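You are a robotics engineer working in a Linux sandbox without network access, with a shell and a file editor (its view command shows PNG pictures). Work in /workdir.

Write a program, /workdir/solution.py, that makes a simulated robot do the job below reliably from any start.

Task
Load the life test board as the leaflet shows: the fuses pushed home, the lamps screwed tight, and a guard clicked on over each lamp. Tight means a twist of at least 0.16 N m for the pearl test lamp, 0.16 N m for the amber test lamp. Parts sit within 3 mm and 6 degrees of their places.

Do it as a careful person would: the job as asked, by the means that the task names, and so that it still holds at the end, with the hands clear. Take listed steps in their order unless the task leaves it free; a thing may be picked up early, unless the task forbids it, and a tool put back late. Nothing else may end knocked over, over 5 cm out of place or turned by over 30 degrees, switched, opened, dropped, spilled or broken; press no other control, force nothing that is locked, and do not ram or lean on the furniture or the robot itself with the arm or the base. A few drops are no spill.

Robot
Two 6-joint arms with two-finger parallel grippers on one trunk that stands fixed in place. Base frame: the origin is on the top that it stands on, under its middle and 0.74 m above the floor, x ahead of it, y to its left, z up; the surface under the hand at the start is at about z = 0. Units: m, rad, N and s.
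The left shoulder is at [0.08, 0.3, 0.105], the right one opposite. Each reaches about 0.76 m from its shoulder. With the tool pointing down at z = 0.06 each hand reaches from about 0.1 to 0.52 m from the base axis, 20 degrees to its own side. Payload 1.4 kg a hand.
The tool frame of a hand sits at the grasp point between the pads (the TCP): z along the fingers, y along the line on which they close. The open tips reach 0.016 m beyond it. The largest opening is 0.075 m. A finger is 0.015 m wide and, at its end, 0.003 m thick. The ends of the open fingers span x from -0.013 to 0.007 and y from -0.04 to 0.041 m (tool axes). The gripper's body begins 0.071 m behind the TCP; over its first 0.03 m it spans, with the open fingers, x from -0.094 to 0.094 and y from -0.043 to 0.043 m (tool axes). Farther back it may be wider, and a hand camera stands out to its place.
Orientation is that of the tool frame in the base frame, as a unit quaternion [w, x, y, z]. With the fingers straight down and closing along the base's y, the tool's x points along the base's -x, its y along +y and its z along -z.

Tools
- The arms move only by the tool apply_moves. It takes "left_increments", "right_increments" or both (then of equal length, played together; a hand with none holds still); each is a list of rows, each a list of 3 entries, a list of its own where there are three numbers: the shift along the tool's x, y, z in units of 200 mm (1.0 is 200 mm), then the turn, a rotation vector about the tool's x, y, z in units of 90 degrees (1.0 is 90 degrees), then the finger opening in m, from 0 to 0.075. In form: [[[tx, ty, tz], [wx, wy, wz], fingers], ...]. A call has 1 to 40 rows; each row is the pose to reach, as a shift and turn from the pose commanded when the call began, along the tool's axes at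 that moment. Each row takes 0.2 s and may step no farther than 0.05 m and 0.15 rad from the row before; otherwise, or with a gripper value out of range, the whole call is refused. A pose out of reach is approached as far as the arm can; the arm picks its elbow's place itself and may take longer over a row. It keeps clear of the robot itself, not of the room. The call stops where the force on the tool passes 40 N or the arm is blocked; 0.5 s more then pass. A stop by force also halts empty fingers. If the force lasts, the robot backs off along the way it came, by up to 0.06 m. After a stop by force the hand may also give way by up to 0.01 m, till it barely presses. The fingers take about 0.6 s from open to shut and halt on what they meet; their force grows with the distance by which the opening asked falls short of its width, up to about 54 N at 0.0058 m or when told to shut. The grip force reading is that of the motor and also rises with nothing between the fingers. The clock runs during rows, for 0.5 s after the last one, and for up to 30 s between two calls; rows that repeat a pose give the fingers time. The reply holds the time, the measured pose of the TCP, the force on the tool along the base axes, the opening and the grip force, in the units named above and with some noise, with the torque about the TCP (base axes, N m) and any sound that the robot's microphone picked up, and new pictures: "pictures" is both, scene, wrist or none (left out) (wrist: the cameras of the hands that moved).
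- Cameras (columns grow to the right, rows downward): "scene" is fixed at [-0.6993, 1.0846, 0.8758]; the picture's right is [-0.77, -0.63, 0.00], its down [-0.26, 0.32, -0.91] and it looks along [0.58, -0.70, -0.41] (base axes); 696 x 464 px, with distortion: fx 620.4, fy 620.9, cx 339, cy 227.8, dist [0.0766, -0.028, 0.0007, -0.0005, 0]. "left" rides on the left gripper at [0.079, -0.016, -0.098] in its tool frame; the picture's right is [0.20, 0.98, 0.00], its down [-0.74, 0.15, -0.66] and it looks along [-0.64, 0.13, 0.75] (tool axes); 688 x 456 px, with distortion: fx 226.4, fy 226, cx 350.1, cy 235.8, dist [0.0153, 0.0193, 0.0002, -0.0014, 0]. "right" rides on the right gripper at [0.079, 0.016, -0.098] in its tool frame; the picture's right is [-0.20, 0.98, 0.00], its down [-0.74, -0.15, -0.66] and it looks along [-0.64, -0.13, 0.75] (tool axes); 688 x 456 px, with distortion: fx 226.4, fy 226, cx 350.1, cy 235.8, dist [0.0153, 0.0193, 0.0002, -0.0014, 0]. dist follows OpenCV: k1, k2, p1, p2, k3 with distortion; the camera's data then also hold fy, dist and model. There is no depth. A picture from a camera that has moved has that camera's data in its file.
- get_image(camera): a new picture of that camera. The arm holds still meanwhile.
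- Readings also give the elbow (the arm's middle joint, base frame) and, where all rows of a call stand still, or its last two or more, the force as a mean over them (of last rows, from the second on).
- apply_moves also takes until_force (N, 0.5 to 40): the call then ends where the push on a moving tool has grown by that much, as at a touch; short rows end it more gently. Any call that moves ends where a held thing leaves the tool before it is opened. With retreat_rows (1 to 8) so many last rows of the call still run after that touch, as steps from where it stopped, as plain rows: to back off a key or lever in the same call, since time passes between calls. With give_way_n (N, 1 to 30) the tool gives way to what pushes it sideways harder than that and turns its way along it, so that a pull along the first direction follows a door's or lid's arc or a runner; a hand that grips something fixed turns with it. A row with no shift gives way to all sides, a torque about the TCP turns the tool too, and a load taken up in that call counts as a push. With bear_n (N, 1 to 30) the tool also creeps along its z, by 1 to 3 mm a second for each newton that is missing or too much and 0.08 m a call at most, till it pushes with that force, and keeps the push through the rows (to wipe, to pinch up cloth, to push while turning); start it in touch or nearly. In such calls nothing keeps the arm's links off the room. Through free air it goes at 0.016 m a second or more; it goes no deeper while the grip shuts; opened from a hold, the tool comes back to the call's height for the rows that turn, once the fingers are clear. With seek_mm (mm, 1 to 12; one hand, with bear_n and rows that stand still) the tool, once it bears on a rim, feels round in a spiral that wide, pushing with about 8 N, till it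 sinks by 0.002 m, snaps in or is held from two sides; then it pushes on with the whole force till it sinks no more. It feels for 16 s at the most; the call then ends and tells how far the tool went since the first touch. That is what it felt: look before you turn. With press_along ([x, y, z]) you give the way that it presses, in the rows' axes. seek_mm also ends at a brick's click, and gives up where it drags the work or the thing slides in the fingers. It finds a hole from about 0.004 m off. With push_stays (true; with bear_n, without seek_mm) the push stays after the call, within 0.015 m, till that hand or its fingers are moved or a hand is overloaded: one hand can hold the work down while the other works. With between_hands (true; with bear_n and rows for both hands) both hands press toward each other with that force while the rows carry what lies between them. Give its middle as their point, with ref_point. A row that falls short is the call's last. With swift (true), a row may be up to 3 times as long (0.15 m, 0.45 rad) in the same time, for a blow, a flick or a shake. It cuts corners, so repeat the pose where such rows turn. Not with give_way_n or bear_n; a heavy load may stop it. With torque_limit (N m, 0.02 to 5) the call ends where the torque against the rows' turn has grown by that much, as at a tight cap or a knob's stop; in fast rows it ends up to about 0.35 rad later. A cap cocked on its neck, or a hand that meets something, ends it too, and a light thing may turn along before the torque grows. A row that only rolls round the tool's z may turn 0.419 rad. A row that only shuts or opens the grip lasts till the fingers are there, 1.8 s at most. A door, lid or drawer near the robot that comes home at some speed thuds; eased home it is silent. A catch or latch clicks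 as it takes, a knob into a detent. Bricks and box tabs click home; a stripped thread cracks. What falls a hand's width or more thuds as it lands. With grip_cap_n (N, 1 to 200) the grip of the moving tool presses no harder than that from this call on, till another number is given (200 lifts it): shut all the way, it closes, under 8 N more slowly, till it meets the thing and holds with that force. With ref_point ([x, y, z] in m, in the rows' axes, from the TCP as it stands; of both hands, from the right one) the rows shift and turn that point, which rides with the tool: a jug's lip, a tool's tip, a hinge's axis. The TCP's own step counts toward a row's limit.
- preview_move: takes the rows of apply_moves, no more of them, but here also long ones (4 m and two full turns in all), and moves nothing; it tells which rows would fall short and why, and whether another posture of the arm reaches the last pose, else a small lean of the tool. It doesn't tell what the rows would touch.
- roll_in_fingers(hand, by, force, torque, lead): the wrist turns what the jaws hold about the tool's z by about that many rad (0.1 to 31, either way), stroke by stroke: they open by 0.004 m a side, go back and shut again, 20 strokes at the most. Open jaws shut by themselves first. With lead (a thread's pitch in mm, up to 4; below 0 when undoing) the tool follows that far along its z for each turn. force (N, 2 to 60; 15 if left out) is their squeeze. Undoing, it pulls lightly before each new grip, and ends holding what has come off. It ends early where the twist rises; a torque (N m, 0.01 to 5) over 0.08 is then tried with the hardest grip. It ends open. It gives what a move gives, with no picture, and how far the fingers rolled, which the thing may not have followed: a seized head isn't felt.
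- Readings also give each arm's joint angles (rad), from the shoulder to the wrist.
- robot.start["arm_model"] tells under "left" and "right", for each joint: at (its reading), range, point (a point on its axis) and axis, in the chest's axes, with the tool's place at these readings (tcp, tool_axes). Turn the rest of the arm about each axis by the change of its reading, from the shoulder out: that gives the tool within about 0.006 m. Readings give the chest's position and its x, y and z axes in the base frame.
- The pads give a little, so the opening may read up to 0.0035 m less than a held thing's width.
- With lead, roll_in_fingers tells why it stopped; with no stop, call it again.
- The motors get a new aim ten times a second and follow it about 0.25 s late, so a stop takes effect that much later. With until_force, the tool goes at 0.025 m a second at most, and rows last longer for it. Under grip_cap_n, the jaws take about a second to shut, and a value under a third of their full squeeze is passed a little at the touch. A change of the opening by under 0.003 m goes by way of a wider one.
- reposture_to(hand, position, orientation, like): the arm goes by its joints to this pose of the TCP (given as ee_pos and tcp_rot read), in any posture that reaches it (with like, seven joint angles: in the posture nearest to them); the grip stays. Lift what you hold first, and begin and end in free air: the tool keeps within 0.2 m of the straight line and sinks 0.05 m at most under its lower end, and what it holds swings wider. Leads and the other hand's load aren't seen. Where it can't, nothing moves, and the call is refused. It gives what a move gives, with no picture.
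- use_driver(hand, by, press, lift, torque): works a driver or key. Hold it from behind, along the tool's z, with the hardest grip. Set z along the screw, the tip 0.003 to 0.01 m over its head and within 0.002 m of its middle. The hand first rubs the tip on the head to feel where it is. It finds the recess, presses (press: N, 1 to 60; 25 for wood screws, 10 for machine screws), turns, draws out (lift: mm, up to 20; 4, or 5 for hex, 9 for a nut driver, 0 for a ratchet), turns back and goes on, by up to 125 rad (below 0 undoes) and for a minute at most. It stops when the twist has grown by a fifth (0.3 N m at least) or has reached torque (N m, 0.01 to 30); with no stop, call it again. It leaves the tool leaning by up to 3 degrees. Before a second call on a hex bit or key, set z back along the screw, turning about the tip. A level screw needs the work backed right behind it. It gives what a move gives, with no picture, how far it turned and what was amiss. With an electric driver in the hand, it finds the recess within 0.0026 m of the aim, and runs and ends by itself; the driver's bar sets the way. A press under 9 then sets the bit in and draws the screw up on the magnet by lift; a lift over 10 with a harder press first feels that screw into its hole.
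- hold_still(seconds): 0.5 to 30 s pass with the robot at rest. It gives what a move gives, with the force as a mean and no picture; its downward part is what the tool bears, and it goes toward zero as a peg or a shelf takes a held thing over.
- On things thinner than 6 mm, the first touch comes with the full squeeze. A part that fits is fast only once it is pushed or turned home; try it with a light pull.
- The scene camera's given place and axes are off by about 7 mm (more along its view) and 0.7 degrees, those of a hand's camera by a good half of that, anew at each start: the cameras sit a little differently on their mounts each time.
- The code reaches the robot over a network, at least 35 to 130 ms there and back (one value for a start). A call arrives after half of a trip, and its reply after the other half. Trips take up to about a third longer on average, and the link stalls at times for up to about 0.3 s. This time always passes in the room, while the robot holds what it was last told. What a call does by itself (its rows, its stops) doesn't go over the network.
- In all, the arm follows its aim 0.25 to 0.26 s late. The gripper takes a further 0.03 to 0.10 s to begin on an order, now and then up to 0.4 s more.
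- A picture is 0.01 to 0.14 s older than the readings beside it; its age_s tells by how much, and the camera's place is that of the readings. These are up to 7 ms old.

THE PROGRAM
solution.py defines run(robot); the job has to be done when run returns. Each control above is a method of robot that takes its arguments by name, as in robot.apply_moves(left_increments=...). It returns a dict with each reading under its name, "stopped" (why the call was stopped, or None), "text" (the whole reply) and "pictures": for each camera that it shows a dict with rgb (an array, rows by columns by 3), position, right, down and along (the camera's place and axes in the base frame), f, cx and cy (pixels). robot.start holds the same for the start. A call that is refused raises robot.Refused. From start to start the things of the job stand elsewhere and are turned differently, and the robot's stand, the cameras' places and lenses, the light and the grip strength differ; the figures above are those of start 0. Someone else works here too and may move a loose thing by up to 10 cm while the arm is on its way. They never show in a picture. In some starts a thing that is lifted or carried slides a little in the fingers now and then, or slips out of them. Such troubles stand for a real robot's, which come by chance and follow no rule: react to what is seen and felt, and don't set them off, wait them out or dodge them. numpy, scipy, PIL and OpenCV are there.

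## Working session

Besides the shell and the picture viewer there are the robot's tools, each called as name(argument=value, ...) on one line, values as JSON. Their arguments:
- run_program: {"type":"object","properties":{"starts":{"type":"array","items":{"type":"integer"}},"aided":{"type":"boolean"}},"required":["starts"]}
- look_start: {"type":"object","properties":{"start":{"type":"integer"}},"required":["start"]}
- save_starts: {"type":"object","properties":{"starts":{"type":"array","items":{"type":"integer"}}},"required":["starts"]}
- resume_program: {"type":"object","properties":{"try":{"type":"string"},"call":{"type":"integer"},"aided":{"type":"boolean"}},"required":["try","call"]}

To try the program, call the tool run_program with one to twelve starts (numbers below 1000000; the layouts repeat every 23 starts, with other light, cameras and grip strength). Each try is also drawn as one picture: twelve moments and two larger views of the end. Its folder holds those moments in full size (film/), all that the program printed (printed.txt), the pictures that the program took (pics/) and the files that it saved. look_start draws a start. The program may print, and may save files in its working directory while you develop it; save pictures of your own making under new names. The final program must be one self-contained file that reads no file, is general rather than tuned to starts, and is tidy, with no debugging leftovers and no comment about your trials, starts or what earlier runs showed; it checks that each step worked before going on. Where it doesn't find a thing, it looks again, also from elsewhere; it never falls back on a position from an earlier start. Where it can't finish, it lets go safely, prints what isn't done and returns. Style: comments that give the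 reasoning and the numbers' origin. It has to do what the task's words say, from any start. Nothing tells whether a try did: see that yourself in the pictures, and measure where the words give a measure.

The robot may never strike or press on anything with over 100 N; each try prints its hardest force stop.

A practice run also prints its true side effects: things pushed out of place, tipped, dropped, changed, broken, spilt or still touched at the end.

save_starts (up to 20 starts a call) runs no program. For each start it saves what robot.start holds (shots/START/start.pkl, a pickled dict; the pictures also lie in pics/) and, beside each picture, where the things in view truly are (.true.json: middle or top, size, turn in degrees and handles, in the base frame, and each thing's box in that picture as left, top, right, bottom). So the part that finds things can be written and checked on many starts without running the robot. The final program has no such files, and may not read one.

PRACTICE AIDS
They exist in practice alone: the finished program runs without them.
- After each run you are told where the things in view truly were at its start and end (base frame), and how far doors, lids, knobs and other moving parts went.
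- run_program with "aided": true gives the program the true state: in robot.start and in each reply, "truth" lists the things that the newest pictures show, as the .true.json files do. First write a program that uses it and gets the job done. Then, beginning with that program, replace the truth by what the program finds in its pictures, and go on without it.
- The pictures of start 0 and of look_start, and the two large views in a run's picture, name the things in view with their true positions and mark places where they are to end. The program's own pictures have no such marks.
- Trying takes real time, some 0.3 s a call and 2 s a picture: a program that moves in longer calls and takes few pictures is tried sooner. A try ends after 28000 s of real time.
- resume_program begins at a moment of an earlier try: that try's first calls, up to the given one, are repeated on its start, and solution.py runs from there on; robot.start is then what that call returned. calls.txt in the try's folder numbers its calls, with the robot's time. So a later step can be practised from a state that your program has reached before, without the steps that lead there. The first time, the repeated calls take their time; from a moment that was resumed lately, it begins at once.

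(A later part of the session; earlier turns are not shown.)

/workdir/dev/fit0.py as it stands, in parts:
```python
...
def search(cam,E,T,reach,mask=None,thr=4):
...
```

run_program(starts=[0,1,4,7,10,12,13,14,16,17,19,21], aided=true)

```text
start 0: the program ran to its end; ended at 1193 s after 673 calls; force stops 0; side effects: none; picture: runs/016_start0/film.png
truly, at the start (base frame, m): red fuse middle [0.187, -0.103, 0.023], turned -86.0 degrees; blue fuse middle [0.193, -0.199, 0.023], turned -86.0 degrees; red fuse middle [0.19, -0.151, 0.023], turned -86.0 degrees; red fuse middle [0.197, -0.247, 0.023], turned -86.0 degrees; blue fuse middle [0.184, -0.056, 0.023], turned -86.0 degrees; pearl test lamp middle [0.395, -0.558, 0.049], turned -78.0 degrees; amber test lamp middle [0.306, -0.499, 0.049], turned -78.0 degrees; pearl test lamp middle [0.461, -0.505, 0.049], turned -78.0 degrees; pearl test lamp middle [0.322, -0.573, 0.049], turned -78.0 degrees; amber test lamp middle [0.379, -0.483, 0.049], turned -78.0 degrees; wire guard middle [0.113, 0.084, 0.057], turned -99.0 degrees; wire guard middle [0.208, 0.101, 0.057], turned -67.0 degrees; wire guard middle [0.298, 0.085, 0.057], turned -107.0 degrees; wire guard middle [0.414, 0.091, 0.057], turned -108.0 degrees; small parts crate middle [0.62, 0.28, 0.045], turned -91.0 degrees; lamp holding block middle [0.387, -0.521, 0.012], turned -78.0 degrees
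truly, at the end (base frame, m): red fuse middle [0.264, -0.04, 0.042], turned -90.0 degrees; blue fuse middle [0.264, -0.36, 0.042], turned -90.0 degrees; red fuse middle [0.264, -0.28, 0.042], turned -90.0 degrees; red fuse middle [0.264, -0.2, 0.042], turned -90.0 degrees; blue fuse middle [0.264, -0.12, 0.042], turned -90.0 degrees; pearl test lamp middle [0.324, -0.2, 0.067], turned 163.0 degrees; amber test lamp middle [0.324, -0.12, 0.067], turned 160.0 degrees; pearl test lamp middle [0.324, -0.28, 0.067], turned 146.0 degrees; pearl test lamp middle [0.324, -0.04, 0.067], turned 176.0 degrees; amber test lamp middle [0.324, -0.36, 0.067], turned 116.0 degrees; wire guard middle [0.324, -0.36, 0.079], turned 170.0 degrees; wire guard middle [0.324, -0.28, 0.079], turned -129.0 degrees; wire guard middle [0.224, 0.246, 0.057], turned -89.0 degrees; wire guard middle [0.324, -0.2, 0.079], turned -153.0 degrees; wire guard middle [0.324, -0.12, 0.079], turned -125.0 degrees; fuse holding strip middle [0.191, -0.151, 0.009], turned -86.0 degrees
gave up guard 1

start 1: the program ran to its end; ended at 1277 s after 729 calls; force stops 0; side effects: none; picture: runs/016_start1/film.png
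truly, at the start (base frame, m): red fuse middle [0.139, -0.059, 0.023], turned -82.0 degrees; blue fuse middle [0.153, -0.154, 0.023], turned -82.0 degrees; red fuse middle [0.146, -0.106, 0.023], turned -82.0 degrees; red fuse middle [0.159, -0.201, 0.023], turned -82.0 degrees; blue fuse middle [0.132, -0.011, 0.023], turned -82.0 degrees; pearl test lamp middle [0.345, -0.453, 0.049], turned -72.0 degrees; amber test lamp middle [0.251, -0.403, 0.049], turned -72.0 degrees; pearl test lamp middle [0.405, -0.394, 0.049], turned -72.0 degrees; pearl test lamp middle [0.273, -0.476, 0.049], turned -72.0 degrees; amber test lamp middle [0.322, -0.381, 0.049], turned -72.0 degrees; wire guard middle [0.159, 0.269, 0.057], turned -108.0 degrees; wire guard middle [0.106, 0.109, 0.057], turned -64.0 degrees; wire guard middle [0.369, 0.305, 0.057], turned -70.0 degrees; wire guard middle [0.216, 0.161, 0.057], turned -123.0 degrees; wire guard middle [0.26, 0.269, 0.057], turned -97.0 degrees; lamp holding block middle [0.333, -0.417, 0.012], turned -72.0 degrees
truly, at the end (base frame, m): red fuse middle [0.264, -0.18, 0.042], turned -90.0 degrees; blue fuse middle [0.264, -0.26, 0.042], turned -90.0 degrees; red fuse middle [0.264, 0.06, 0.042], turned -90.0 degrees; red fuse middle [0.264, -0.1, 0.042], turned -90.0 degrees; blue fuse middle [0.264, -0.02, 0.042], turned -90.0 degrees; pearl test lamp middle [0.324, -0.1, 0.067], turned 168.0 degrees; amber test lamp middle [0.324, -0.02, 0.067], turned -177.0 degrees; pearl test lamp middle [0.324, -0.18, 0.067], turned 155.0 degrees; pearl test lamp middle [0.324, 0.06, 0.067], turned -161.0 degrees; amber test lamp middle [0.324, -0.26, 0.067], turned 137.0 degrees; wire guard middle [0.324, 0.06, 0.079],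 turned 178.0 degrees; wire guard middle [0.324, -0.26, 0.079], turned -138.0 degrees; wire guard middle [0.324, -0.1, 0.079], turned -117.0 degrees; wire guard middle [0.324, -0.18, 0.079], turned -167.0 degrees; wire guard middle [0.324, -0.02, 0.079], turned -142.0 degrees; fuse holding strip middle [0.146, -0.106, 0.009], turned -82.0 degrees

start 4: the program ran to its end; ended at 1270 s after 739 calls; force stops 0; side effects: none; picture: runs/016_start4/film.png
truly, at the start (base frame, m): red fuse middle [0.157, 0.078, 0.023], turned -87.0 degrees; blue fuse middle [0.162, -0.018, 0.023], turned -87.0 degrees; red fuse middle [0.159, 0.03, 0.023], turned -87.0 degrees; red fuse middle [0.165, -0.066, 0.023], turned -87.0 degrees; blue fuse middle [0.154, 0.126, 0.023], turned -87.0 degrees; pearl test lamp middle [0.434, -0.256, 0.049], turned -70.0 degrees; amber test lamp middle [0.338, -0.21, 0.049], turned -70.0 degrees; pearl test lamp middle [0.492, -0.195, 0.049], turned -70.0 degrees; pearl test lamp middle [0.363, -0.281, 0.049], turned -70.0 degrees; amber test lamp middle [0.408, -0.184, 0.049], turned -70.0 degrees; wire guard middle [0.108, 0.461, 0.057], turned -110.0 degrees; wire guard middle [0.171, 0.277, 0.057], turned -63.0 degrees; wire guard middle [0.234, 0.461, 0.057], turned -102.0 degrees; wire guard middle [0.293, 0.372, 0.057], turned -68.0 degrees; wire guard middle [0.386, 0.412, 0.057], turned -111.0 degrees; lamp holding block middle [0.421, -0.22, 0.012], turned -70.0 degrees
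truly, at the end (base frame, m): red fuse middle [0.264, 0.26, 0.042], turned -90.0 degrees; blue fuse middle [0.264, -0.06, 0.042], turned -90.0 degrees; red fuse middle [0.264, 0.1, 0.042], turned -90.0 degrees; red fuse middle [0.264, 0.02, 0.042], turned -90.0 degrees; blue fuse middle [0.264, 0.18, 0.042], turned -90.0 degrees; pearl test lamp middle [0.324, 0.1, 0.067], turned 179.0 degrees; amber test lamp middle [0.324, 0.18, 0.067], turned 150.0 degrees; pearl test lamp middle [0.324, 0.02, 0.067], turned 135.0 degrees; pearl test lamp middle [0.324, 0.26, 0.067], turned -170.0 degrees; amber test lamp middle [0.324, -0.06, 0.076], turned -42.0 degrees; wire guard middle [0.324, 0.1, 0.079], turned 111.0 degrees; wire guard middle [0.324, 0.26, 0.079], turned -113.0 degrees; wire guard middle [0.324, 0.02, 0.079], turned 164.0 degrees; wire guard middle [0.324, 0.18, 0.079], turned -134.0 degrees; wire guard middle [0.386, 0.412, 0.057], turned -111.0 degrees; leaflet middle [0.606, 0.172, 0.133], turned -82.0 degrees
gave up lamp 5

start 7: the program ran to its end; ended at 1207 s after 667 calls; force stops 0; side effects: lt guard3 is still touched; picture: runs/016_start7/film.png
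truly, at the start (base frame, m): red fuse middle [0.154, 0.121, 0.023], turned -109.0 degrees; blue fuse middle [0.123, 0.03, 0.023], turned -109.0 degrees; red fuse middle [0.138, 0.076, 0.023], turned -109.0 degrees; red fuse middle [0.107, -0.015, 0.023], turned -109.0 degrees; blue fuse middle [0.17, 0.167, 0.023], turned -109.0 degrees; pearl test lamp middle [0.441, -0.265, 0.049], turned -71.0 degrees; amber test lamp middle [0.345, -0.219, 0.049], turned -71.0 degrees; pearl test lamp middle [0.499, -0.205, 0.049], turned -71.0 degrees; pearl test lamp middle [0.371, -0.29, 0.049], turned -71.0 degrees; amber test lamp middle [0.416, -0.194, 0.049], turned -71.0 degrees; wire guard middle [0.189, 0.305, 0.057], turned -103.0 degrees; wire guard middle [0.244, 0.479, 0.057], turned -84.0 degrees; wire guard middle [0.272, 0.36, 0.057], turned -95.0 degrees; wire guard middle [0.361, 0.438, 0.057], turned -83.0 degrees; lamp holding block middle [0.429, -0.23, 0.012], turned -71.0 degrees; leaflet middle [0.541, 0.184, 0.133], turned -91.0 degrees
truly, at the end (base frame, m): red fuse middle [0.264, 0.26, 0.042], turned -90.0 degrees; red fuse middle [0.264, 0.02, 0.042], turned -90.0 degrees; red fuse middle [0.264, 0.1, 0.042], turned -90.0 degrees; blue fuse middle [0.264, 0.18, 0.042], turned -90.0 degrees; pearl test lamp middle [0.324, 0.1, 0.067], turned 154.0 degrees; amber test lamp middle [0.324, 0.18, 0.067], turned 154.0 degrees; pearl test lamp middle [0.324, 0.02, 0.067], turned 140.0 degrees; pearl test lamp middle [0.324, 0.26, 0.067], turned -176.0 degrees; amber test lamp middle [0.324, -0.06, 0.067], turned 139.0 degrees; wire guard middle [0.189, 0.305, 0.057], turned -103.0 degrees; wire guard middle [0.244, 0.479, 0.057], turned -84.0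 degrees; wire guard middle [0.327, -0.065, 0.185], turned -153.0 degrees; wire guard middle [0.361, 0.438, 0.057], turned -83.0 degrees; lamp holding block middle [0.429, -0.23, 0.012], turned -71.0 degrees; fuse holding strip middle [0.139, 0.075, 0.009], turned -109.0 degrees; leaflet middle [0.541, 0.184, 0.133], turned -91.0 degrees
gave up guard 5

start 10: the program ran to its end; ended at 1064 s after 629 calls; force stops 0; side effects: none; picture: runs/016_start10/film.png
truly, at the start (base frame, m): red fuse middle [0.175, -0.081, 0.023], turned -104.0 degrees; blue fuse middle [0.152, -0.174, 0.023], turned -104.0 degrees; red fuse middle [0.164, -0.127, 0.023], turned -104.0 degrees; blue fuse middle [0.187, -0.034, 0.023], turned -104.0 degrees; pearl test lamp middle [0.392, -0.552, 0.049], turned -91.0 degrees; amber test lamp middle [0.319, -0.475, 0.049], turned -91.0 degrees; pearl test lamp middle [0.468, -0.515, 0.049], turned -91.0 degrees; pearl test lamp middle [0.317, -0.551, 0.049], turned -91.0 degrees; amber test lamp middle [0.394, -0.476, 0.049], turned -91.0 degrees; wire guard middle [0.172, 0.189, 0.057], turned -93.0 degrees; wire guard middle [0.113, 0.057, 0.057], turned -61.0 degrees; wire guard middle [0.208, 0.108, 0.057], turned -88.0 degrees; wire guard middle [0.306, 0.089, 0.057], turned -79.0 degrees; wire guard middle [0.447, 0.119, 0.057], turned -73.0 degrees; small parts crate middle [0.62, 0.28, 0.045], turned -91.0 degrees; lamp holding block middle [0.393, -0.514, 0.012], turned -91.0 degrees
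truly, at the end (base frame, m): red fuse middle [0.264, -0.2, 0.042], turned -90.0 degrees; blue fuse middle [0.264, -0.36, 0.042], turned -90.0 degrees; red fuse middle [0.264, -0.28, 0.042], turned -90.0 degrees; red fuse middle [0.141, -0.221, 0.023], turned -104.0 degrees; blue fuse middle [0.264, -0.12, 0.042], turned -90.0 degrees; pearl test lamp middle [0.324, -0.2, 0.067], turned 147.0 degrees; amber test lamp middle [0.324, -0.36, 0.076], turned -78.0 degrees; pearl test lamp middle [0.324, -0.28, 0.067], turned 118.0 degrees; pearl test lamp middle [0.324, -0.04, 0.067], turned 178.0 degrees; amber test lamp middle [0.324, -0.12, 0.067], turned 161.0 degrees; wire guard middle [0.324, -0.12, 0.079], turned -141.0 degrees; wire guard middle [0.324, -0.28, 0.079], turned -138.0 degrees; wire guard middle [0.324, -0.2, 0.079], turned -150.0 degrees; wire guard middle [0.306, 0.089, 0.057], turned -79.0 degrees; wire guard middle [0.324, -0.04, 0.079], turned -90.0 degrees; fuse holding strip middle [0.164, -0.127, 0.009], turned -104.0 degrees
gave up fuse 1
gave up lamp 5

start 12: the program ran to its end; ended at 1245 s after 706 calls; force stops 0; side effects: none; picture: runs/016_start12/film.png
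truly, at the start (base frame, m): red fuse middle [0.17, -0.059, 0.023], turned -80.0 degrees; blue fuse middle [0.187, -0.153, 0.023], turned -80.0 degrees; red fuse middle [0.179, -0.106, 0.023], turned -80.0 degrees; red fuse middle [0.196, -0.2, 0.023], turned -80.0 degrees; pearl test lamp middle [0.248, -0.559, 0.049], turned -114.0 degrees; amber test lamp middle [0.211, -0.459, 0.049], turned -114.0 degrees; pearl test lamp middle [0.332, -0.555, 0.049], turned -114.0 degrees; pearl test lamp middle [0.18, -0.529, 0.049], turned -114.0 degrees; amber test lamp middle [0.279, -0.49, 0.049], turned -114.0 degrees; wire guard middle [0.133, 0.086, 0.057], turned -85.0 degrees; wire guard middle [0.22, 0.1, 0.057], turned -87.0 degrees; wire guard middle [0.293, 0.191, 0.057], turned -99.0 degrees; wire guard middle [0.3, 0.089, 0.057], turned -87.0 degrees; wire guard middle [0.381, 0.095, 0.057], turned -81.0 degrees; small parts crate middle [0.62, 0.28, 0.045], turned -91.0 degrees; leaflet middle [0.555, -0.075, 0.133], turned -89.0 degrees
truly, at the end (base frame, m): red fuse middle [0.264, -0.04, 0.042], turned -90.0 degrees; blue fuse middle [0.264, -0.12, 0.042], turned -90.0 degrees; red fuse middle [0.264, -0.2, 0.042], turned -90.0 degrees; red fuse middle [0.264, -0.28, 0.042], turned -90.0 degrees; blue fuse middle [0.264, -0.36, 0.042], turned -90.0 degrees; pearl test lamp middle [0.324, -0.2, 0.067], turned 127.0 degrees; amber test lamp middle [0.324, -0.12, 0.067], turned 142.0 degrees; pearl test lamp middle [0.324, -0.28, 0.067], turned 112.0 degrees; pearl test lamp middle [0.324, -0.04, 0.067], turned 173.0 degrees; amber test lamp middle [0.324, -0.36, 0.067], turned 82.0 degrees; wire guard middle [0.324, -0.36, 0.079], turned -174.0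 degrees; wire guard middle [0.324, -0.28, 0.079], turned -161.0 degrees; wire guard middle [0.324, -0.04, 0.079], turned -127.0 degrees; wire guard middle [0.324, -0.2, 0.079], turned -118.0 degrees; wire guard middle [0.324, -0.12, 0.079], turned -110.0 degrees; fuse holding strip middle [0.179, -0.106, 0.009], turned -80.0 degrees

start 13: the program ran to its end; ended at 1404 s after 880 calls; force stops 0; side effects: lt guard1 is still touched; picture: runs/016_start13/film.png
truly, at the start (base frame, m): red fuse middle [0.154, 0.073, 0.023], turned -89.0 degrees; blue fuse middle [0.156, -0.023, 0.023], turned -89.0 degrees; red fuse middle [0.155, 0.025, 0.023], turned -89.0 degrees; red fuse middle [0.157, -0.071, 0.023], turned -89.0 degrees; blue fuse middle [0.153, 0.121, 0.023], turned -89.0 degrees; pearl test lamp middle [0.385, -0.289, 0.049], turned -92.0 degrees; amber test lamp middle [0.313, -0.21, 0.049], turned -92.0 degrees; pearl test lamp middle [0.461, -0.253, 0.049], turned -92.0 degrees; pearl test lamp middle [0.31, -0.286, 0.049], turned -92.0 degrees; amber test lamp middle [0.388, -0.213, 0.049], turned -92.0 degrees; wire guard middle [0.133, 0.424, 0.057], turned -90.0 degrees; wire guard middle [0.161, 0.283, 0.057], turned -108.0 degrees; wire guard middle [0.259, 0.491, 0.057], turned -99.0 degrees; wire guard middle [0.225, 0.39, 0.057], turned -90.0 degrees; wire guard middle [0.39, 0.415, 0.057], turned -76.0 degrees; lamp holding block middle [0.386, -0.251, 0.012], turned -92.0 degrees
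truly, at the end (base frame, m): red fuse middle [0.264, 0.26, 0.042], turned -90.0 degrees; blue fuse middle [0.264, -0.06, 0.042], turned -90.0 degrees; blue fuse middle [0.264, 0.18, 0.042], turned -90.0 degrees; pearl test lamp middle [0.324, 0.1, 0.067], turned 146.0 degrees; amber test lamp middle [0.324, 0.18, 0.067], turned 132.0 degrees; pearl test lamp middle [0.324, 0.02, 0.067], turned 130.0 degrees; pearl test lamp middle [0.324, 0.26, 0.067], turned 174.0 degrees; amber test lamp middle [0.324, -0.06, 0.067], turned 102.0 degrees; wire guard middle [0.324, 0.1, 0.079], turned 133.0 degrees; wire guard middle [0.089, -0.093, 0.128], turned -153.0 degrees; wire guard middle [0.324, -0.06, 0.079], turned 153.0 degrees; wire guard middle [0.324, 0.02, 0.079], turned 164.0 degrees; wire guard middle [0.324, 0.18, 0.079], turned -123.0 degrees; fuse holding strip middle [0.155, 0.025, 0.009], turned -89.0 degrees; lamp holding block middle [0.386, -0.251, 0.012], turned -92.0 degrees
gave up guard 1

start 14: the program ran to its end; ended at 1354 s after 775 calls; force stops 0; side effects: none; picture: runs/016_start14/film.png
truly, at the start (base frame, m): red fuse middle [0.169, 0.072, 0.023], turned -82.0 degrees; blue fuse middle [0.182, -0.024, 0.023], turned -82.0 degrees; red fuse middle [0.175, 0.024, 0.023], turned -82.0 degrees; red fuse middle [0.188, -0.071, 0.023], turned -82.0 degrees; blue fuse middle [0.163, 0.119, 0.023], turned -82.0 degrees; pearl test lamp middle [0.292, -0.262, 0.049], turned -77.0 degrees; pearl test lamp middle [0.356, -0.208, 0.049], turned -77.0 degrees; pearl test lamp middle [0.219, -0.279, 0.049], turned -77.0 degrees; wire guard middle [0.157, 0.49, 0.057], turned -67.0 degrees; wire guard middle [0.196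, 0.394, 0.057], turned -53.0 degrees; wire guard middle [0.325, 0.504, 0.057], turned -110.0 degrees; wire guard middle [0.304, 0.374, 0.057], turned -84.0 degrees; wire guard middle [0.387, 0.416, 0.057], turned -96.0 degrees; leaflet middle [0.54, 0.212, 0.133], turned -88.0 degrees; lamp holding block middle [0.283, -0.225, 0.012], turned -77.0 degrees; fuse holding strip middle [0.175, 0.024, 0.009], turned -82.0 degrees
truly, at the end (base frame, m): red fuse middle [0.264, 0.26, 0.042], turned -90.0 degrees; blue fuse middle [0.264, -0.06, 0.042], turned -90.0 degrees; red fuse middle [0.264, 0.1, 0.042], turned -90.0 degrees; red fuse middle [0.264, 0.02, 0.042], turned -90.0 degrees; blue fuse middle [0.264, 0.18, 0.042], turned -90.0 degrees; pearl test lamp middle [0.324, 0.1, 0.067], turned 153.0 degrees; amber test lamp middle [0.324, 0.18, 0.067], turned 139.0 degrees; pearl test lamp middle [0.324, 0.26, 0.067], turned 138.0 degrees; pearl test lamp middle [0.324, 0.02, 0.067], turned 63.0 degrees; amber test lamp middle [0.324, -0.06, 0.067], turned 108.0 degrees; wire guard middle [0.324, 0.26, 0.079], turned -138.0 degrees; wire guard middle [0.324, 0.02, 0.079], turned -109.0 degrees; wire guard middle [0.324, 0.1, 0.079], turned 166.0 degrees; wire guard middle [0.324, -0.06, 0.079], turned -155.0 degrees; wire guard middle [0.324, 0.18, 0.079], turned -136.0 degrees; leaflet middle [0.54, 0.212, 0.133], turned -88.0 degrees

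start 16: the program ran to its end; ended at 495 s after 305 calls; force stops 0; side effects: lt lamp1 is still touched; picture: runs/016_start16/film.png
truly, at the start (base frame, m): red fuse middle [0.143, 0.164, 0.023], turned -87.0 degrees; blue fuse middle [0.148, 0.068, 0.023], turned -87.0 degrees; red fuse middle [0.145, 0.116, 0.023], turned -87.0 degrees; red fuse middle [0.151, 0.02, 0.023], turned -87.0 degrees; pearl test lamp middle [0.373, -0.286, 0.049], turned -86.0 degrees; amber test lamp middle [0.292, -0.215, 0.049], turned -86.0 degrees; pearl test lamp middle [0.445, -0.242, 0.049], turned -86.0 degrees; pearl test lamp middle [0.298, -0.291, 0.049], turned -86.0 degrees; amber test lamp middle [0.367, -0.21, 0.049], turned -86.0 degrees; wire guard middle [0.119, 0.445, 0.057], turned -109.0 degrees; wire guard middle [0.215, 0.419, 0.057], turned -121.0 degrees; wire guard middle [0.292, 0.514, 0.057], turned -102.0 degrees; wire guard middle [0.306, 0.379, 0.057], turned -98.0 degrees; wire guard middle [0.397, 0.413, 0.057], turned -106.0 degrees; lamp holding block middle [0.37, -0.248, 0.012], turned -86.0 degrees; small parts crate middle [0.62, 0.58, 0.045], turned -91.0 degrees
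truly, at the end (base frame, m): red fuse middle [0.264, 0.26, 0.042], turned -90.0 degrees; blue fuse middle [0.264, -0.06, 0.042], turned -90.0 degrees; red fuse middle [0.264, 0.02, 0.042], turned -90.0 degrees; red fuse middle [0.264, 0.1, 0.042], turned -90.0 degrees; blue fuse middle [0.264, 0.18, 0.042], turned -90.0 degrees; pearl test lamp middle [0.373, -0.286, 0.049], turned -86.0 degrees; amber test lamp middle [0.324, 0.176, 0.118], turned -45.0 degrees; pearl test lamp middle [0.445, -0.242, 0.049], turned -86.0 degrees; pearl test lamp middle [0.324, 0.26, 0.067], turned -155.0 degrees; amber test lamp middle [0.367, -0.21, 0.049], turned -86.0 degrees; wire guard middle [0.119, 0.445, 0.057], turned -109.0 degrees; wire guard middle [0.215, 0.419, 0.057], turned -121.0 degrees; wire guard middle [0.292, 0.514, 0.057], turned -102.0 degrees; wire guard middle [0.306, 0.379, 0.057], turned -98.0 degrees; wire guard middle [0.397, 0.413, 0.057], turned -106.0 degrees; fuse holding strip middle [0.146, 0.116, 0.009], turned -87.0 degrees
gave up lamp 2

start 17: the program ran to its end; ended at 1329 s after 724 calls; force stops 0; side effects: none; picture: runs/016_start17/film.png
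truly, at the start (base frame, m): red fuse middle [0.184, -0.01, 0.023], turned -85.0 degrees; blue fuse middle [0.192, -0.106, 0.023], turned -85.0 degrees; red fuse middle [0.188, -0.058, 0.023], turned -85.0 degrees; red fuse middle [0.195, -0.154, 0.023], turned -85.0 degrees; blue fuse middle [0.18, 0.038, 0.023], turned -85.0 degrees; pearl test lamp middle [0.387, -0.349, 0.049], turned -75.0 degrees; amber test lamp middle [0.295, -0.295, 0.049], turned -75.0 degrees; pearl test lamp middle [0.45, -0.293, 0.049], turned -75.0 degrees; pearl test lamp middle [0.315, -0.368, 0.049], turned -75.0 degrees; amber test lamp middle [0.368, -0.275, 0.049], turned -75.0 degrees; wire guard middle [0.147, 0.389, 0.057], turned -111.0 degrees; wire guard middle [0.129, 0.154, 0.057], turned -84.0 degrees; wire guard middle [0.251, 0.398, 0.057], turned -115.0 degrees; wire guard middle [0.216, 0.257, 0.057], turned -120.0 degrees; wire guard middle [0.355, 0.33, 0.057], turned -91.0 degrees; lamp holding block middle [0.378, -0.312, 0.012], turned -75.0 degrees
truly, at the end (base frame, m): red fuse middle [0.264, 0.16, 0.042], turned -90.0 degrees; blue fuse middle [0.264, 0.08, 0.042], turned -90.0 degrees; red fuse middle [0.264, -0.08, 0.042], turned -90.0 degrees; red fuse middle [0.264, 0.0, 0.042], turned -90.0 degrees; blue fuse middle [0.18, 0.038, 0.023], turned -85.0 degrees; pearl test lamp middle [0.324, 0.0, 0.067], turned 167.0 degrees; amber test lamp middle [0.324, 0.08, 0.067], turned 152.0 degrees; pearl test lamp middle [0.324, -0.08, 0.067], turned 138.0 degrees; pearl test lamp middle [0.324, 0.16, 0.067], turned -162.0 degrees; amber test lamp middle [0.324, -0.16, 0.067], turned 138.0 degrees; wire guard middle [0.324, 0.16, 0.079], turned -122.0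 degrees; wire guard middle [0.324, -0.16, 0.079], turned -131.0 degrees; wire guard middle [0.324, -0.08, 0.079], turned 158.0 degrees; wire guard middle [0.324, 0.0, 0.079], turned 169.0 degrees; wire guard middle [0.324, 0.08, 0.079], turned -134.0 degrees; leaflet middle [0.557, 0.104, 0.133], turned -92.0 degrees
gave up fuse 5

start 19: the program ran to its end; ended at 1340 s after 778 calls; force stops 0; side effects: none; picture: runs/016_start19/film.png
truly, at the start (base frame, m): red fuse middle [0.184, -0.073, 0.023], turned -91.0 degrees; blue fuse middle [0.183, -0.169, 0.023], turned -91.0 degrees; red fuse middle [0.183, -0.121, 0.023], turned -91.0 degrees; red fuse middle [0.182, -0.217, 0.023], turned -91.0 degrees; blue fuse middle [0.185, -0.025, 0.023], turned -91.0 degrees; pearl test lamp middle [0.399, -0.475, 0.049], turned -101.0 degrees; amber test lamp middle [0.34, -0.386, 0.049], turned -101.0 degrees; pearl test lamp middle [0.48, -0.453, 0.049], turned -101.0 degrees; pearl test lamp middle [0.325, -0.46, 0.049], turned -101.0 degrees; amber test lamp middle [0.414, -0.401, 0.049], turned -101.0 degrees; wire guard middle [0.182, 0.27, 0.057], turned -88.0 degrees; wire guard middle [0.083, 0.097, 0.057], turned -61.0 degrees; wire guard middle [0.346, 0.306, 0.057], turned -91.0 degrees; wire guard middle [0.205, 0.157, 0.057], turned -86.0 degrees; wire guard middle [0.294, 0.193, 0.057], turned -55.0 degrees; lamp holding block middle [0.406, -0.438, 0.012], turned -101.0 degrees
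truly, at the end (base frame, m): red fuse middle [0.264, -0.18, 0.042], turned -90.0 degrees; blue fuse middle [0.264, -0.26, 0.042], turned -90.0 degrees; red fuse middle [0.264, 0.06, 0.042], turned -90.0 degrees; red fuse middle [0.264, -0.1, 0.042], turned -90.0 degrees; blue fuse middle [0.264, -0.02, 0.042], turned -90.0 degrees; pearl test lamp middle [0.324, 0.06, 0.067], turned 171.0 degrees; amber test lamp middle [0.324, -0.02, 0.067], turned 110.0 degrees; pearl test lamp middle [0.324, -0.18, 0.067], turned 126.0 degrees; pearl test lamp middle [0.324, -0.1, 0.067], turned 140.0 degrees; amber test lamp middle [0.324, -0.26, 0.067], turned 110.0 degrees; wire guard middle [0.324, -0.02, 0.079], turned -177.0 degrees; wire guard middle [0.324, -0.26, 0.079], turned -135.0 degrees; wire guard middle [0.324, -0.1, 0.079], turned -150.0 degrees; wire guard middle [0.324, -0.18, 0.079], turned -129.0 degrees; wire guard middle [0.324, 0.06, 0.079], turned -84.0 degrees; leaflet middle [0.562, -0.035, 0.133], turned -87.0 degrees

start 21: the program ran to its end; ended at 1208 s after 698 calls; force stops 0; side effects: none; picture: runs/016_start21/film.png
truly, at the start (base frame, m): red fuse middle [0.189, 0.24, 0.023], turned -100.0 degrees; blue fuse middle [0.172, 0.146, 0.023], turned -100.0 degrees; red fuse middle [0.181, 0.193, 0.023], turned -100.0 degrees; red fuse middle [0.164, 0.098, 0.023], turned -100.0 degrees; blue fuse middle [0.198, 0.287, 0.023], turned -100.0 degrees; pearl test lamp middle [0.239, -0.216, 0.049], turned -101.0 degrees; amber test lamp middle [0.18, -0.127, 0.049], turned -101.0 degrees; pearl test lamp middle [0.32, -0.193, 0.049], turned -101.0 degrees; pearl test lamp middle [0.166, -0.202, 0.049], turned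 -101.0 degrees; amber test lamp middle [0.254, -0.141, 0.049], turned -101.0 degrees; wire guard middle [0.099, 0.442, 0.057], turned -63.0 degrees; wire guard middle [0.33, 0.56, 0.057], turned -101.0 degrees; wire guard middle [0.302, 0.437, 0.057], turned -82.0 degrees; wire guard middle [0.396, 0.422, 0.057], turned -74.0 degrees; leaflet middle [0.572, 0.206, 0.133], turned -90.0 degrees; lamp holding block middle [0.247, -0.179, 0.012], turned -101.0 degrees
truly, at the end (base frame, m): red fuse middle [0.264, 0.15, 0.042], turned -90.0 degrees; blue fuse middle [0.264, -0.01, 0.042], turned -90.0 degrees; red fuse middle [0.264, 0.07, 0.042], turned -90.0 degrees; red fuse middle [0.264, 0.31, 0.042], turned -90.0 degrees; blue fuse middle [0.264, 0.23, 0.042], turned -90.0 degrees; pearl test lamp middle [0.324, 0.07, 0.067], turned 123.0 degrees; amber test lamp middle [0.324, 0.23, 0.067], turned 125.0 degrees; pearl test lamp middle [0.324, 0.15, 0.067], turned 109.0 degrees; pearl test lamp middle [0.324, 0.31, 0.067], turned 154.0 degrees; amber test lamp middle [0.324, -0.01, 0.067], turned 79.0 degrees; wire guard middle [0.324, 0.23, 0.079], turned -123.0 degrees; wire guard middle [0.324, -0.01, 0.079], turned 156.0 degrees; wire guard middle [0.324, 0.31, 0.079], turned -146.0 degrees; wire guard middle [0.324, 0.07, 0.079], turned -156.0 degrees; wire guard middle [0.324, 0.15, 0.079], turned -120.0 degrees; fuse holding strip middle [0.181, 0.192, 0.009], turned -100.0 degrees
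```

```bash
cd /workdir; cat > dev/ev.sh <<'E'
#!/bin/bash
# events of runs
for d in "$@"; do echo "== $d"; grep -h "MISHAP\|DROP\|BARRED\|GONE\|Traceback\|Error\|<.*>\|NOTE" $d/trace.txt | grep -v "{'heard': 'snap'}\|{'heard': 'click'}\|torque grew\|<preview_move>" | cut -c1-${W:-150} | awk '{k=$0; sub(/^\[[^]]*\]/,"",k); if(k==p){c++} else {if(c)print "   x"c+1; c=0; print}; p=k} END{if(c)print "   x"c+1}' | head -${N:-14}; done
E
chmod +x dev/ev.sh; dev/ev.sh runs/016_*
```

```text
== runs/016_start0
[254 422s] MISHAP the right hand does not get to its place
   x2
[642 1151s]    <apply_moves> {'stopped': 'stopped in row 11 (right hand): the held thing left the tool; the commanded pose is now the measured one', '
[643 1152s] MISHAP the right arm was stopped in row 11 (right hand): the held thing left the tool; the commanded pose is now the measured one
[644 1153s] DROP guard [257.6 142.5 272.8]
[673 1192s] MISHAP none found
   x6
== runs/016_start1
[639 1148s] MISHAP the left hand does not get to its place
== runs/016_start10
[51 90s]    GONE red fuse [ 121.7 -222.2] 2.44 False
[93 143s]    BARRED [ 0.4 -0.3  2.3  1.4 -0.1  0.7]
[94 143s]    BARRED [ 0.5 -0.5  2.3  1.3 -0.   0.8]
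[95 143s]    BARRED [ 0.7 -0.7  2.3  1.3  0.1  1. ]
[95 143s] MISHAP no hand can bring a red fuse to station 1
   x6
[473 829s] MISHAP the right hand does not get to its place
   x6
== runs/016_start12
[689 1219s] MISHAP the left hand does not get to its place
== runs/016_start13
[285 461s] MISHAP the right hand does not get to its place
   x3
[768 1326s]    <apply_moves> {'left hand out of reach, approached as far as the arm can': 'row 30 (row 30: the arm would meet the other arm; short by 
[771 1327s]    <apply_moves> {'left hand out of reach, approached as far as the arm can': 'row 1 (row 1: the arm would meet the other arm; short by 0.
   x6
[784 1336s] MISHAP the left hand does not get to its place
[787 1339s]    <apply_moves> {'left hand out of reach, approached as far as the arm can': 'row 1 (row 1: the arm would meet the other arm; short by 0.
   x7
[803 1350s] MISHAP the left hand does not get to its place
[806 1352s]    <apply_moves> {'left hand out of reach, approached as far as the arm can': 'row 1 (row 1: the arm would meet the other arm; short by 0.
   x7
[822 1363s] MISHAP the left hand does not get to its place
[825 1365s]    <apply_moves> {'left hand out of reach, approached as far as the arm can': 'row 1 (row 1: the arm would meet the other arm; short by 0.
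   x7
== runs/016_start14
[645 1160s] MISHAP the left hand does not get to its place
== runs/016_start16
[296 484s] MISHAP the right hand does not get to its place
[300 488s] MISHAP a pose is out of reach
[301 489s] MISHAP the amber lamp lies too awkwardly in the hand
   x4
== runs/016_start17
[30 71s]    GONE blue fuse [180.7  38.7] 2.83 False
[59 112s] MISHAP the left hand does not get to its place
[85 147s] MISHAP none found
   x6
[339 622s] MISHAP the right hand does not get to its place
   x2
== runs/016_start19
[311 554s] MISHAP the right hand does not get to its place
[689 1214s] MISHAP the guard is not where it was
[726 1269s] MISHAP the guard does not show in the hand
[748 1299s] MISHAP the guard is not between the fingers
[752 1303s] MISHAP the guard is not where it was
== runs/016_start21
[496 880s] MISHAP the right hand does not get to its place
== runs/016_start4
[51 101s]    GONE guard [310.  354.9] 2.01 True
[274 470s] MISHAP the right hand does not get to its place
   x8
== runs/016_start7
[30 73s]    GONE blue fuse [166.1 165. ] 3.53 False
[446 813s] MISHAP the right hand does not get to its place
   x2
[658 1197s] MISHAP the left hand does not get to its place
[662 1200s] MISHAP a pose is out of reach
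[663 1202s] MISHAP the guard lies too awkwardly in the hand
   x4
```

```bash
cd /workdir; for d in runs/016_*; do grep -h " hold " $d/trace.txt | python3 -c "
import sys,re
for l in sys.stdin:
    v=[list(map(float,x.split())) for x in re.findall(r'\[([-\d. e]+)\]',l)]
    sh=float(re.search(r' (\d\.\d+) \[',l)[1])
    if max(map(abs,v[0]))>1.8 or max(map(abs,v[1]))>2.5 or sh<.62 or (len(v)>2 and max(map(abs,v[2]))>2.2): print('$d'[-2:],l[:170].rstrip())
" | head -8; done; grep -h -B5 "does not get to its place" runs/016_start{0,1,10,12,13,14,16,17,19,21,4,7}/trace.txt -m1 | cut -c1-130
```

```text
t1 [633 1140s]    hold guard 63 0.8 [ 0.  -0.1 -0.1] [-0. -0.  0.] TRUE [0.329, -0.097, 0.174] err [-0.2  2.4  1.9] tilt 1/0.5 yaw -41/-59.1
t1 [645 1155s]    hold guard 58 0.73 [ 0.1 -0.1 -0.1] [ 0.1  0.  -0. ] TRUE [0.324, -0.102, 0.169] err [-0.7  2.6  1.9] tilt 1/0.3 yaw -27/-45.1
10 [562 963s]    hold guard 72 0.9 [3.6 0.3 9.4] [ 0.4  1.9 -0.1] TRUE [0.321, -0.202, 0.175] err [ 0.2  1.2 -0.4] tilt 2/2.0 yaw -60/-60.0
10 [616 1044s]    hold guard 64 0.81 [-0.4 -0.5 -0.6] [-0.7 -1.6  0.2] TRUE [0.32, -0.046, 0.185] err [ 8.4  5.6 -0.5] tilt 1/2.0 yaw 0/-14.5
13 [661 1162s]    hold guard 60 0.75 [-0.7 -0.3 -1.4] [-0.5 -0.6  0.2] TRUE [0.325, -0.061, 0.187] err [2.9 1.1 0.7] tilt 0/0.4 yaw 243/-104.8
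14 [63 113s]    hold blue fuse 34 1.0 [ 0.2 -0.4  2.1] [-0.8 -1.3 -0.1] TRUE [0.266, 0.18, 0.063] err [-1.5  0.3  2. ] tilt 0/1.7 yaw 0/0.6
14 [271 447s]    hold amber lamp 54 0.84 [-0.3 -0.2 -2. ] [ 0.9  0.6 -0.2] TRUE [0.323, 0.182, 0.11] err [ 0.5 -0.3 -0.9] tilt 1/0.9 yaw 48/30.0
14 [273 449s]    hold amber lamp 55 0.86 [-0.4 -0.2 -2. ] [ 1.1  0.6 -0.3] TRUE [0.323, 0.182, 0.096] err [ 0.2 -0.3 -0.7] tilt 1/0.6 yaw 49/30.4
14 [548 985s]    hold amber lamp 54 0.82 [-0.5  0.3  0.1] [ 3.1  0.5 -0.2] TRUE [0.319, -0.058, 0.106] err [-0.4  0.4 -0.6] tilt 3/2.6 yaw 18/0.4
14 [550 987s]    hold amber lamp 47 0.71 [-0.7  0.3  0.2] [ 3.2  0.2 -0.3] TRUE [0.318, -0.055, 0.094] err [-0.2 -0.4  0.7] tilt 1/0.4 yaw 18/0.6
16 [204 311s]    hold pearl lamp 40 0.6 [-0.2 -0.5  0.8] [ 0.8 -1.4 -0.1] TRUE [0.324, 0.26, 0.097] err [-0.4  0.4  0.1] tilt 1/0.8 yaw 116/45.4
16 [300 488s]    hold amber lamp 51 0.81 [-0.5  0.2  0.2] [ 0.6 -3.3 -0.2] TRUE [0.324, 0.177, 0.119] err [ 0.8  0.1 -0. ] tilt 5/5.4 yaw 45/44.6
17 [331 612s]    hold pearl lamp 50 0.77 [ 0.9  0.5 -0.1] [-3.7 -1.1  0.6] TRUE [0.32, -0.006, 0.105] err [ 0.4 -0.1  0.1] tilt 5/3.7 yaw 78/60.2
17 [333 614s]    hold pearl lamp 53 0.82 [0.2 0.  0.3] [-4.5 -0.3  0.7] TRUE [0.321, -0.005, 0.093] err [0.6 0.1 0.1] tilt 2/1.8 yaw 77/60.1
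17 [606 1143s]    hold guard 67 0.84 [4.6 0.2 9.7] [ 0.   2.3 -0. ] TRUE [0.321, -0.163, 0.173] err [ 0.4  0.6 -0.4] tilt 3/2.5 yaw -42/-45.1
19 [703 1234s]    hold guard 49 0.61 [-0.2 -0.1 -0.4] [ 0.4  0.4 -0.2] TRUE [0.32, -0.097, 0.185] err [1.5 1.4 0. ] tilt 1/0.7 yaw -60/-60.3
19 [726 1269s]    hold guard 44 0.55 [ 0.3 -0.  -0.4] [-0.5  0.2  0.2] TRUE [0.323, -0.02, 0.182] err [ 1.3  0.1 -0.2] tilt 1/1.0 yaw -86/-89.5
19 [730 1273s]    hold guard 48 0.6 [ 0.3 -0.  -0.4] [-0.5  0.2  0.2] TRUE [0.325, -0.019, 0.182] err [ 0.8  0.2 -0.2] tilt 1/1.0 yaw -87/-90.3
19 [732 1275s]    hold guard 48 0.6 [ 0.2 -0.2 -0.4] [-0.5  0.2  0.2] TRUE [0.325, -0.02, 0.171] err [1.1 0.1 0.1] tilt 0/0.5 yaw -86/-89.5
21 [397 697s]    hold pearl lamp 56 0.86 [ 0.6  0.4 -0.4] [-5.  -0.8  0.8] TRUE [0.325, 0.065, 0.107] err [ 0.  -0.1  0. ] tilt 5/5.0 yaw 33/45.4
t4 [133 226s]    hold red fuse 21 0.95 [-1.3 -0.3  5.7] [-0.7 -0.4 -0. ] TRUE [0.261, 0.02, 0.065] err [ 1.   1.9 -2.8] tilt 2/0.7 yaw 0/0.1
t4 [469 830s]    hold pearl lamp 43 0.66 [-0.3  0.3 -0.4] [ 0.2  3.9 -0. ] TRUE [0.321, 0.019, 0.092] err [-0.5 -1.2  0.8] tilt 1/5.3 yaw 44/30.2
t7 [650 1186s]    hold guard 57 0.72 [-0.7 -0.3 -0.6] [-0.9 -0.4  0.3] TRUE [0.327, -0.063, 0.189] err [3.1 1.3 1.1] tilt 1/0.8 yaw -66/-59.5
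t7 [662 1200s]    hold guard 45 0.57 [-4.8  0.1  7. ] [-0.7 -5.5  0.2] TRUE [0.327, -0.065, 0.185] err [ 5.2 -3.  -3.8] tilt 7/5.0 yaw -63/-59.8
[249 415s]       settle [-0.8  0.2  0.1] [ 15.7 -18.4  -0.1] [-1.9 14.9  5.2 -7.2  6.7 -9.5]
[250 417s]       settle [-0.3 -0.2  0.3] [ 15.4 -18.6  -0.1] [-3.  13.6  3.  -6.4  5.4 -6.1]
[251 418s]       settle [-0.2  0.1 -2.8] [ 15.  -18.1  -0.1] [-2.2  6.3  1.4 -4.8  4.7 -3.7]
[252 420s]       settle [ 0.2 -0.3 -0.4] [ 15.4 -18.4  -0.2] [  2.4 -13.   -1.7  -2.   11.9  -1.6]
[253 421s]       settle [-0.1 -0.1 -0.6] [ 15.3 -18.4  -0.1] [-0.9 -9.6 -3.7 14.1  5.5 -1.2]
[254 422s] MISHAP the right hand does not get to its place
--
[634 1142s]       settle [-0.4  1.8 -4.7] [0.1 2.2 0.3] [ -6.8   2.1  37.5 -19.6   7.5  -3.8]
[635 1144s]       settle [ 1.7  0.3 -0. ] [-0.8  2.2  0.9] [-10.2 -29.7  40.  -26.5  -1.2  -9.8]
[636 1145s]       settle [ 2.  -2.4  7.6] [-1.9  2.1  0.6] [-10.  -23.5  58.7 -33.6   0.2  -7.1]
[637 1146s]       settle [ -1.3   6.1 -12.8] [1.1 4.5 1. ] [-11.  -15.   37.8 -16.7  -1.6  -6.7]
[638 1148s]       settle [ -3.    4.4 -11.2] [0.5 5.  0.8] [-10.1 -45.8  29.3 -33.4   2.3  -2.6]
[639 1148s] MISHAP the left hand does not get to its place
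--
[468 823s]       settle [-0.8  0.4 -1.6] [ -3.5 -23.5  -0.2] [ -1.1  11.2  11.9 -11.7  -7.7   2.4]
[469 824s]       settle [-0.3  1.1 -2.3] [ -3.4 -23.3   0.2] [ -1.    2.1   6.6  -7.6  -1.1 -15.8]
[470 826s]       settle [-0.3  0.4 -2. ] [ -3.6 -23.3   0.3] [  0.6   0.7   3.1  -5.1  13.3 -12.4]
[471 827s]       settle [-0.3  0.3 -2.1] [ -3.7 -23.3   0.3] [  0.   -0.5   1.   -3.4   7.5 -14.5]
[472 828s]       settle [-0.3  0.7 -2.2] [ -3.7 -23.3   0.5] [ -1.2   0.3  -1.8  -2.1   5.  -14.4]
[473 829s] MISHAP the right hand does not get to its place
--
[684 1212s]       settle [-1.6  0.  -4.6] [ 0.7 -0.2 -1.5] [  2.9 -23.7 -11.5  -6.    4.   16.6]
[685 1213s]       settle [ 1.  -1.2  0.8] [ 0.1 -1.1 -1.9] [  1.3 -15.2 -12.   -1.8   3.8  10. ]
[686 1215s]       settle [-3.   3.  -5.7] [ 0.9 -0.3 -2. ] [  0.6 -13.9 -20.    3.2   0.2   3.4]
[687 1216s]       settle [ 0.6 -1.5  1.4] [-0.4 -1.4 -1.9] [  0.3 -15.7 -13.8  -3.8   0.5  11.2]
[688 1218s]       settle [-2.9  3.1 -6.2] [ 0.7 -0.6 -1.9] [  0.6  -9.2 -16.7  -0.7   1.6  14.4]
[689 1219s] MISHAP the left hand does not get to its place
--
[280 455s]       settle [-0.9 -0.1  0.3] [-0.1  1.4 -0.9] [ 0.3  8.5 13.  -3.   0.5  1.5]
[281 456s]       settle [0.1 1.2 4.7] [ 0.3  1.1 -0.7] [  1.   -3.4  35.2 -17.    2.8 -18.5]
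[282 458s]       settle [-1.7 -3.2 -4.8] [-1.3  1.8 -0.3] [  0.2   2.2  26.8  -9.1   2.2 -11.6]
[283 459s]       settle [2.2 2.8 6.2] [ 0.2  0.8 -0.4] [  0.6 -32.6  53.6 -28.2   0.8  -8.3]
[284 461s]       settle [-2.6 -2.  -3.3] [-1.2  2.4 -1. ] [ 0.7  4.7 42.5 -7.3  5.4  4.9]
[285 461s] MISHAP the right hand does not get to its place
--
[640 1154s]       settle [-1.6 -3.1 -0.9] [-0.8  0.3  0.7] [ -4.    9.6  23.3 -32.5  -5.2  -4.7]
[641 1155s]       settle [-1.5 -2.7 -2.4] [-1.2  0.4  0.8] [ -2.8  -2.5  15.6 -28.1  -2.9  -2.5]
[642 1157s]       settle [-1.6 -2.7 -0.9] [-0.7  0.3  0.8] [ -1.   -7.2   9.2 -29.1  -0.6  -2.3]
[643 1158s]       settle [-1.8 -2.6 -0.8] [-0.7  0.3  0.9] [ -1.8  -4.6   7.4 -34.   -0.2  -1.6]
[644 1159s]       settle [-1.2 -2.7 -0.8] [-0.8  0.   1.2] [  0.1  -2.    5.4 -35.6  -0.4  -8.7]
[645 1160s] MISHAP the left hand does not get to its place
--
[291 477s]       settle [-1.4 -0.5 -0.7] [-0.2  1.5 -0. ] [  5.5  -3.9  33.  -16.2  -2.2  -8.1]
[292 478s]       settle [ 5.   8.2 17.1] [ 2.  -0.3  0.3] [  2.8 -12.2  55.2 -23.8  -2.1 -14.9]
[293 480s]       settle [-1.7 -1.8 -2.7] [-1.1  2.  -0.1] [ 2.9  7.  33.8  2.1  0.1  8.1]
[294 481s]       settle [-0.9 -0.6  2. ] [-0.8  1.8 -0.1] [ -1.1 -35.8  71.  -40.9  -1.4 -17.7]
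[295 483s]       settle [ -1.3  -2.3 -18.9] [-2.8  3.1 -0.1] [ -0.2 -44.2 105.5 -39.3  -0.4 -17.3]
[296 484s] MISHAP the right hand does not get to its place
--
[54 105s]       settle [-1.3 -1.7 -1.3] [ 0.1 -0.  -0.4] [ -2.1 -24.4  19.4 -13.4  -9.2 -12. ]
[55 106s]       settle [-1.2  1.4 -2.2] [ 0.9 -0.1 -0.3] [ -0.5 -15.1   5.3  11.7 -12.3  -5. ]
[56 108s]       settle [ 1.  -3.2  2.3] [-0.2 -0.6 -0.3] [  0.1  -8.3 -10.7   8.4 -10.9  -3.7]
[57 109s]       settle [-0.8  0.7 -2.2] [ 1.1  0.  -0.1] [  1.8  20.5 -13.3  15.7  -8.1  -9.4]
[58 111s]       settle [ 0.4 -2.7  4.5] [ 0.4 -0.3 -0.5] [ 3.5 10.3  0.7  2.5 -3.6 13. ]
[59 112s] MISHAP the left hand does not get to its place
--
[304 539s]    stroke 4.17 9.5 [-0.  -0.   0.1] [1.8 0.2 1. ]
[307 549s]       settle [-0.5  2.9  1.1] [0.3 0.1 0.1] [-12.3 -19.6  30.2 -22.9  -1.6 -16.1]
[308 550s]       settle [-3.5 -1.3  0.1] [-0.9  0.7 -0.2] [-10.   20.5  18.6  -6.1  18.5   8.4]
[309 552s]       settle [1.1 5.2 5.2] [-0.2 -0.1 -0. ] [ -9.1  15.3  11.6 -12.4  18.4   4.3]
[310 553s]       settle [-2.7 -1.4  1.3] [-2.3  0.9 -0.7] [-7.5 21.5  8.1 -4.5 16.3  7.3]
[311 554s] MISHAP the right hand does not get to its place
--
[491 873s]       settle [-3.7  1.6 -2. ] [-0.1  0.3  0.3] [ -6.2 -16.5 -17.8  -6.7   4.1  -5.3]
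[492 875s]       settle [-1.9  3.2  2.2] [ 0.5 -0.3  0.2] [ -9.2 -13.4 -12.5 -11.4   2.2  -8.9]
[493 876s]       settle [-5.4 -3.4 -5.6] [-0.4  0.6  0.1] [ -7.1  -4.6 -24.3   0.6   2.5  -7.2]
[494 877s]       settle [-0.3  1.2  0.5] [ 0.9 -0.9  1.2] [ -2.9 -16.6 -17.8 -10.9   2.6 -12.7]
[495 879s]       settle [-3.5 -2.4 -4.5] [ 0.3 -0.3  1.6] [ -0.3  -6.2 -15.5  -1.2   2.8  -9.6]
[496 880s] MISHAP the right hand does not get to its place
--
[269 463s]       settle [ 0.7  1.5 -5.1] [-0.7  1.1 -0.7] [ -1.2   1.6  41.7 -22.9  -0.2  10.7]
[270 464s]       settle [1.7 2.4 0.2] [-0.4  0.7 -0.7] [ -1.1 -33.6  44.7 -23.4  -1.7   6.6]
[271 466s]       settle [-2.5 -3.   5.5] [-1.   1.4 -1.1] [ -1.  -17.1  47.8 -23.1   0.7   8.4]
[272 467s]       settle [-1.1 -2.1 -2.7] [-1.6  1.6 -0.6] [ -0.    3.7  37.5 -27.6   3.8 -11. ]
[273 469s]       settle [ 6.2  8.4 15.2] [ 1.1 -0.2 -0.7] [  0.   -4.7  40.7 -21.6   1.3  -6.5]
[274 470s] MISHAP the right hand does not get to its place
--
[441 806s]       settle [-3.2  0.5 -2.6] [-0.2  0.7  0.5] [-0.6 32.7 -0.5 -7.8 11.1 18.1]
[442 808s]       settle [-0.8  0.4  4.8] [-0.2 -0.9  2. ] [ -1.   -3.5 -12.8  -0.4   8.5   2.4]
[443 809s]       settle [-0.2  0.   3.4] [-0.3 -1.   2.4] [  0.8  41.2 -15.7  -2.2   7.6  -2.1]
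[444 811s]       settle [-0.6  0.6  1.8] [-0.4 -0.8  2.3] [ -1.3  40.2 -17.5   1.7   3.2  14.3]
[445 812s]       settle [-3.3  0.5 -3.6] [-0.3 -0.2  0.3] [-0.  26.5 -7.5 -2.2 14.8 16.2]
[446 813s] MISHAP the right hand does not get to its place
```

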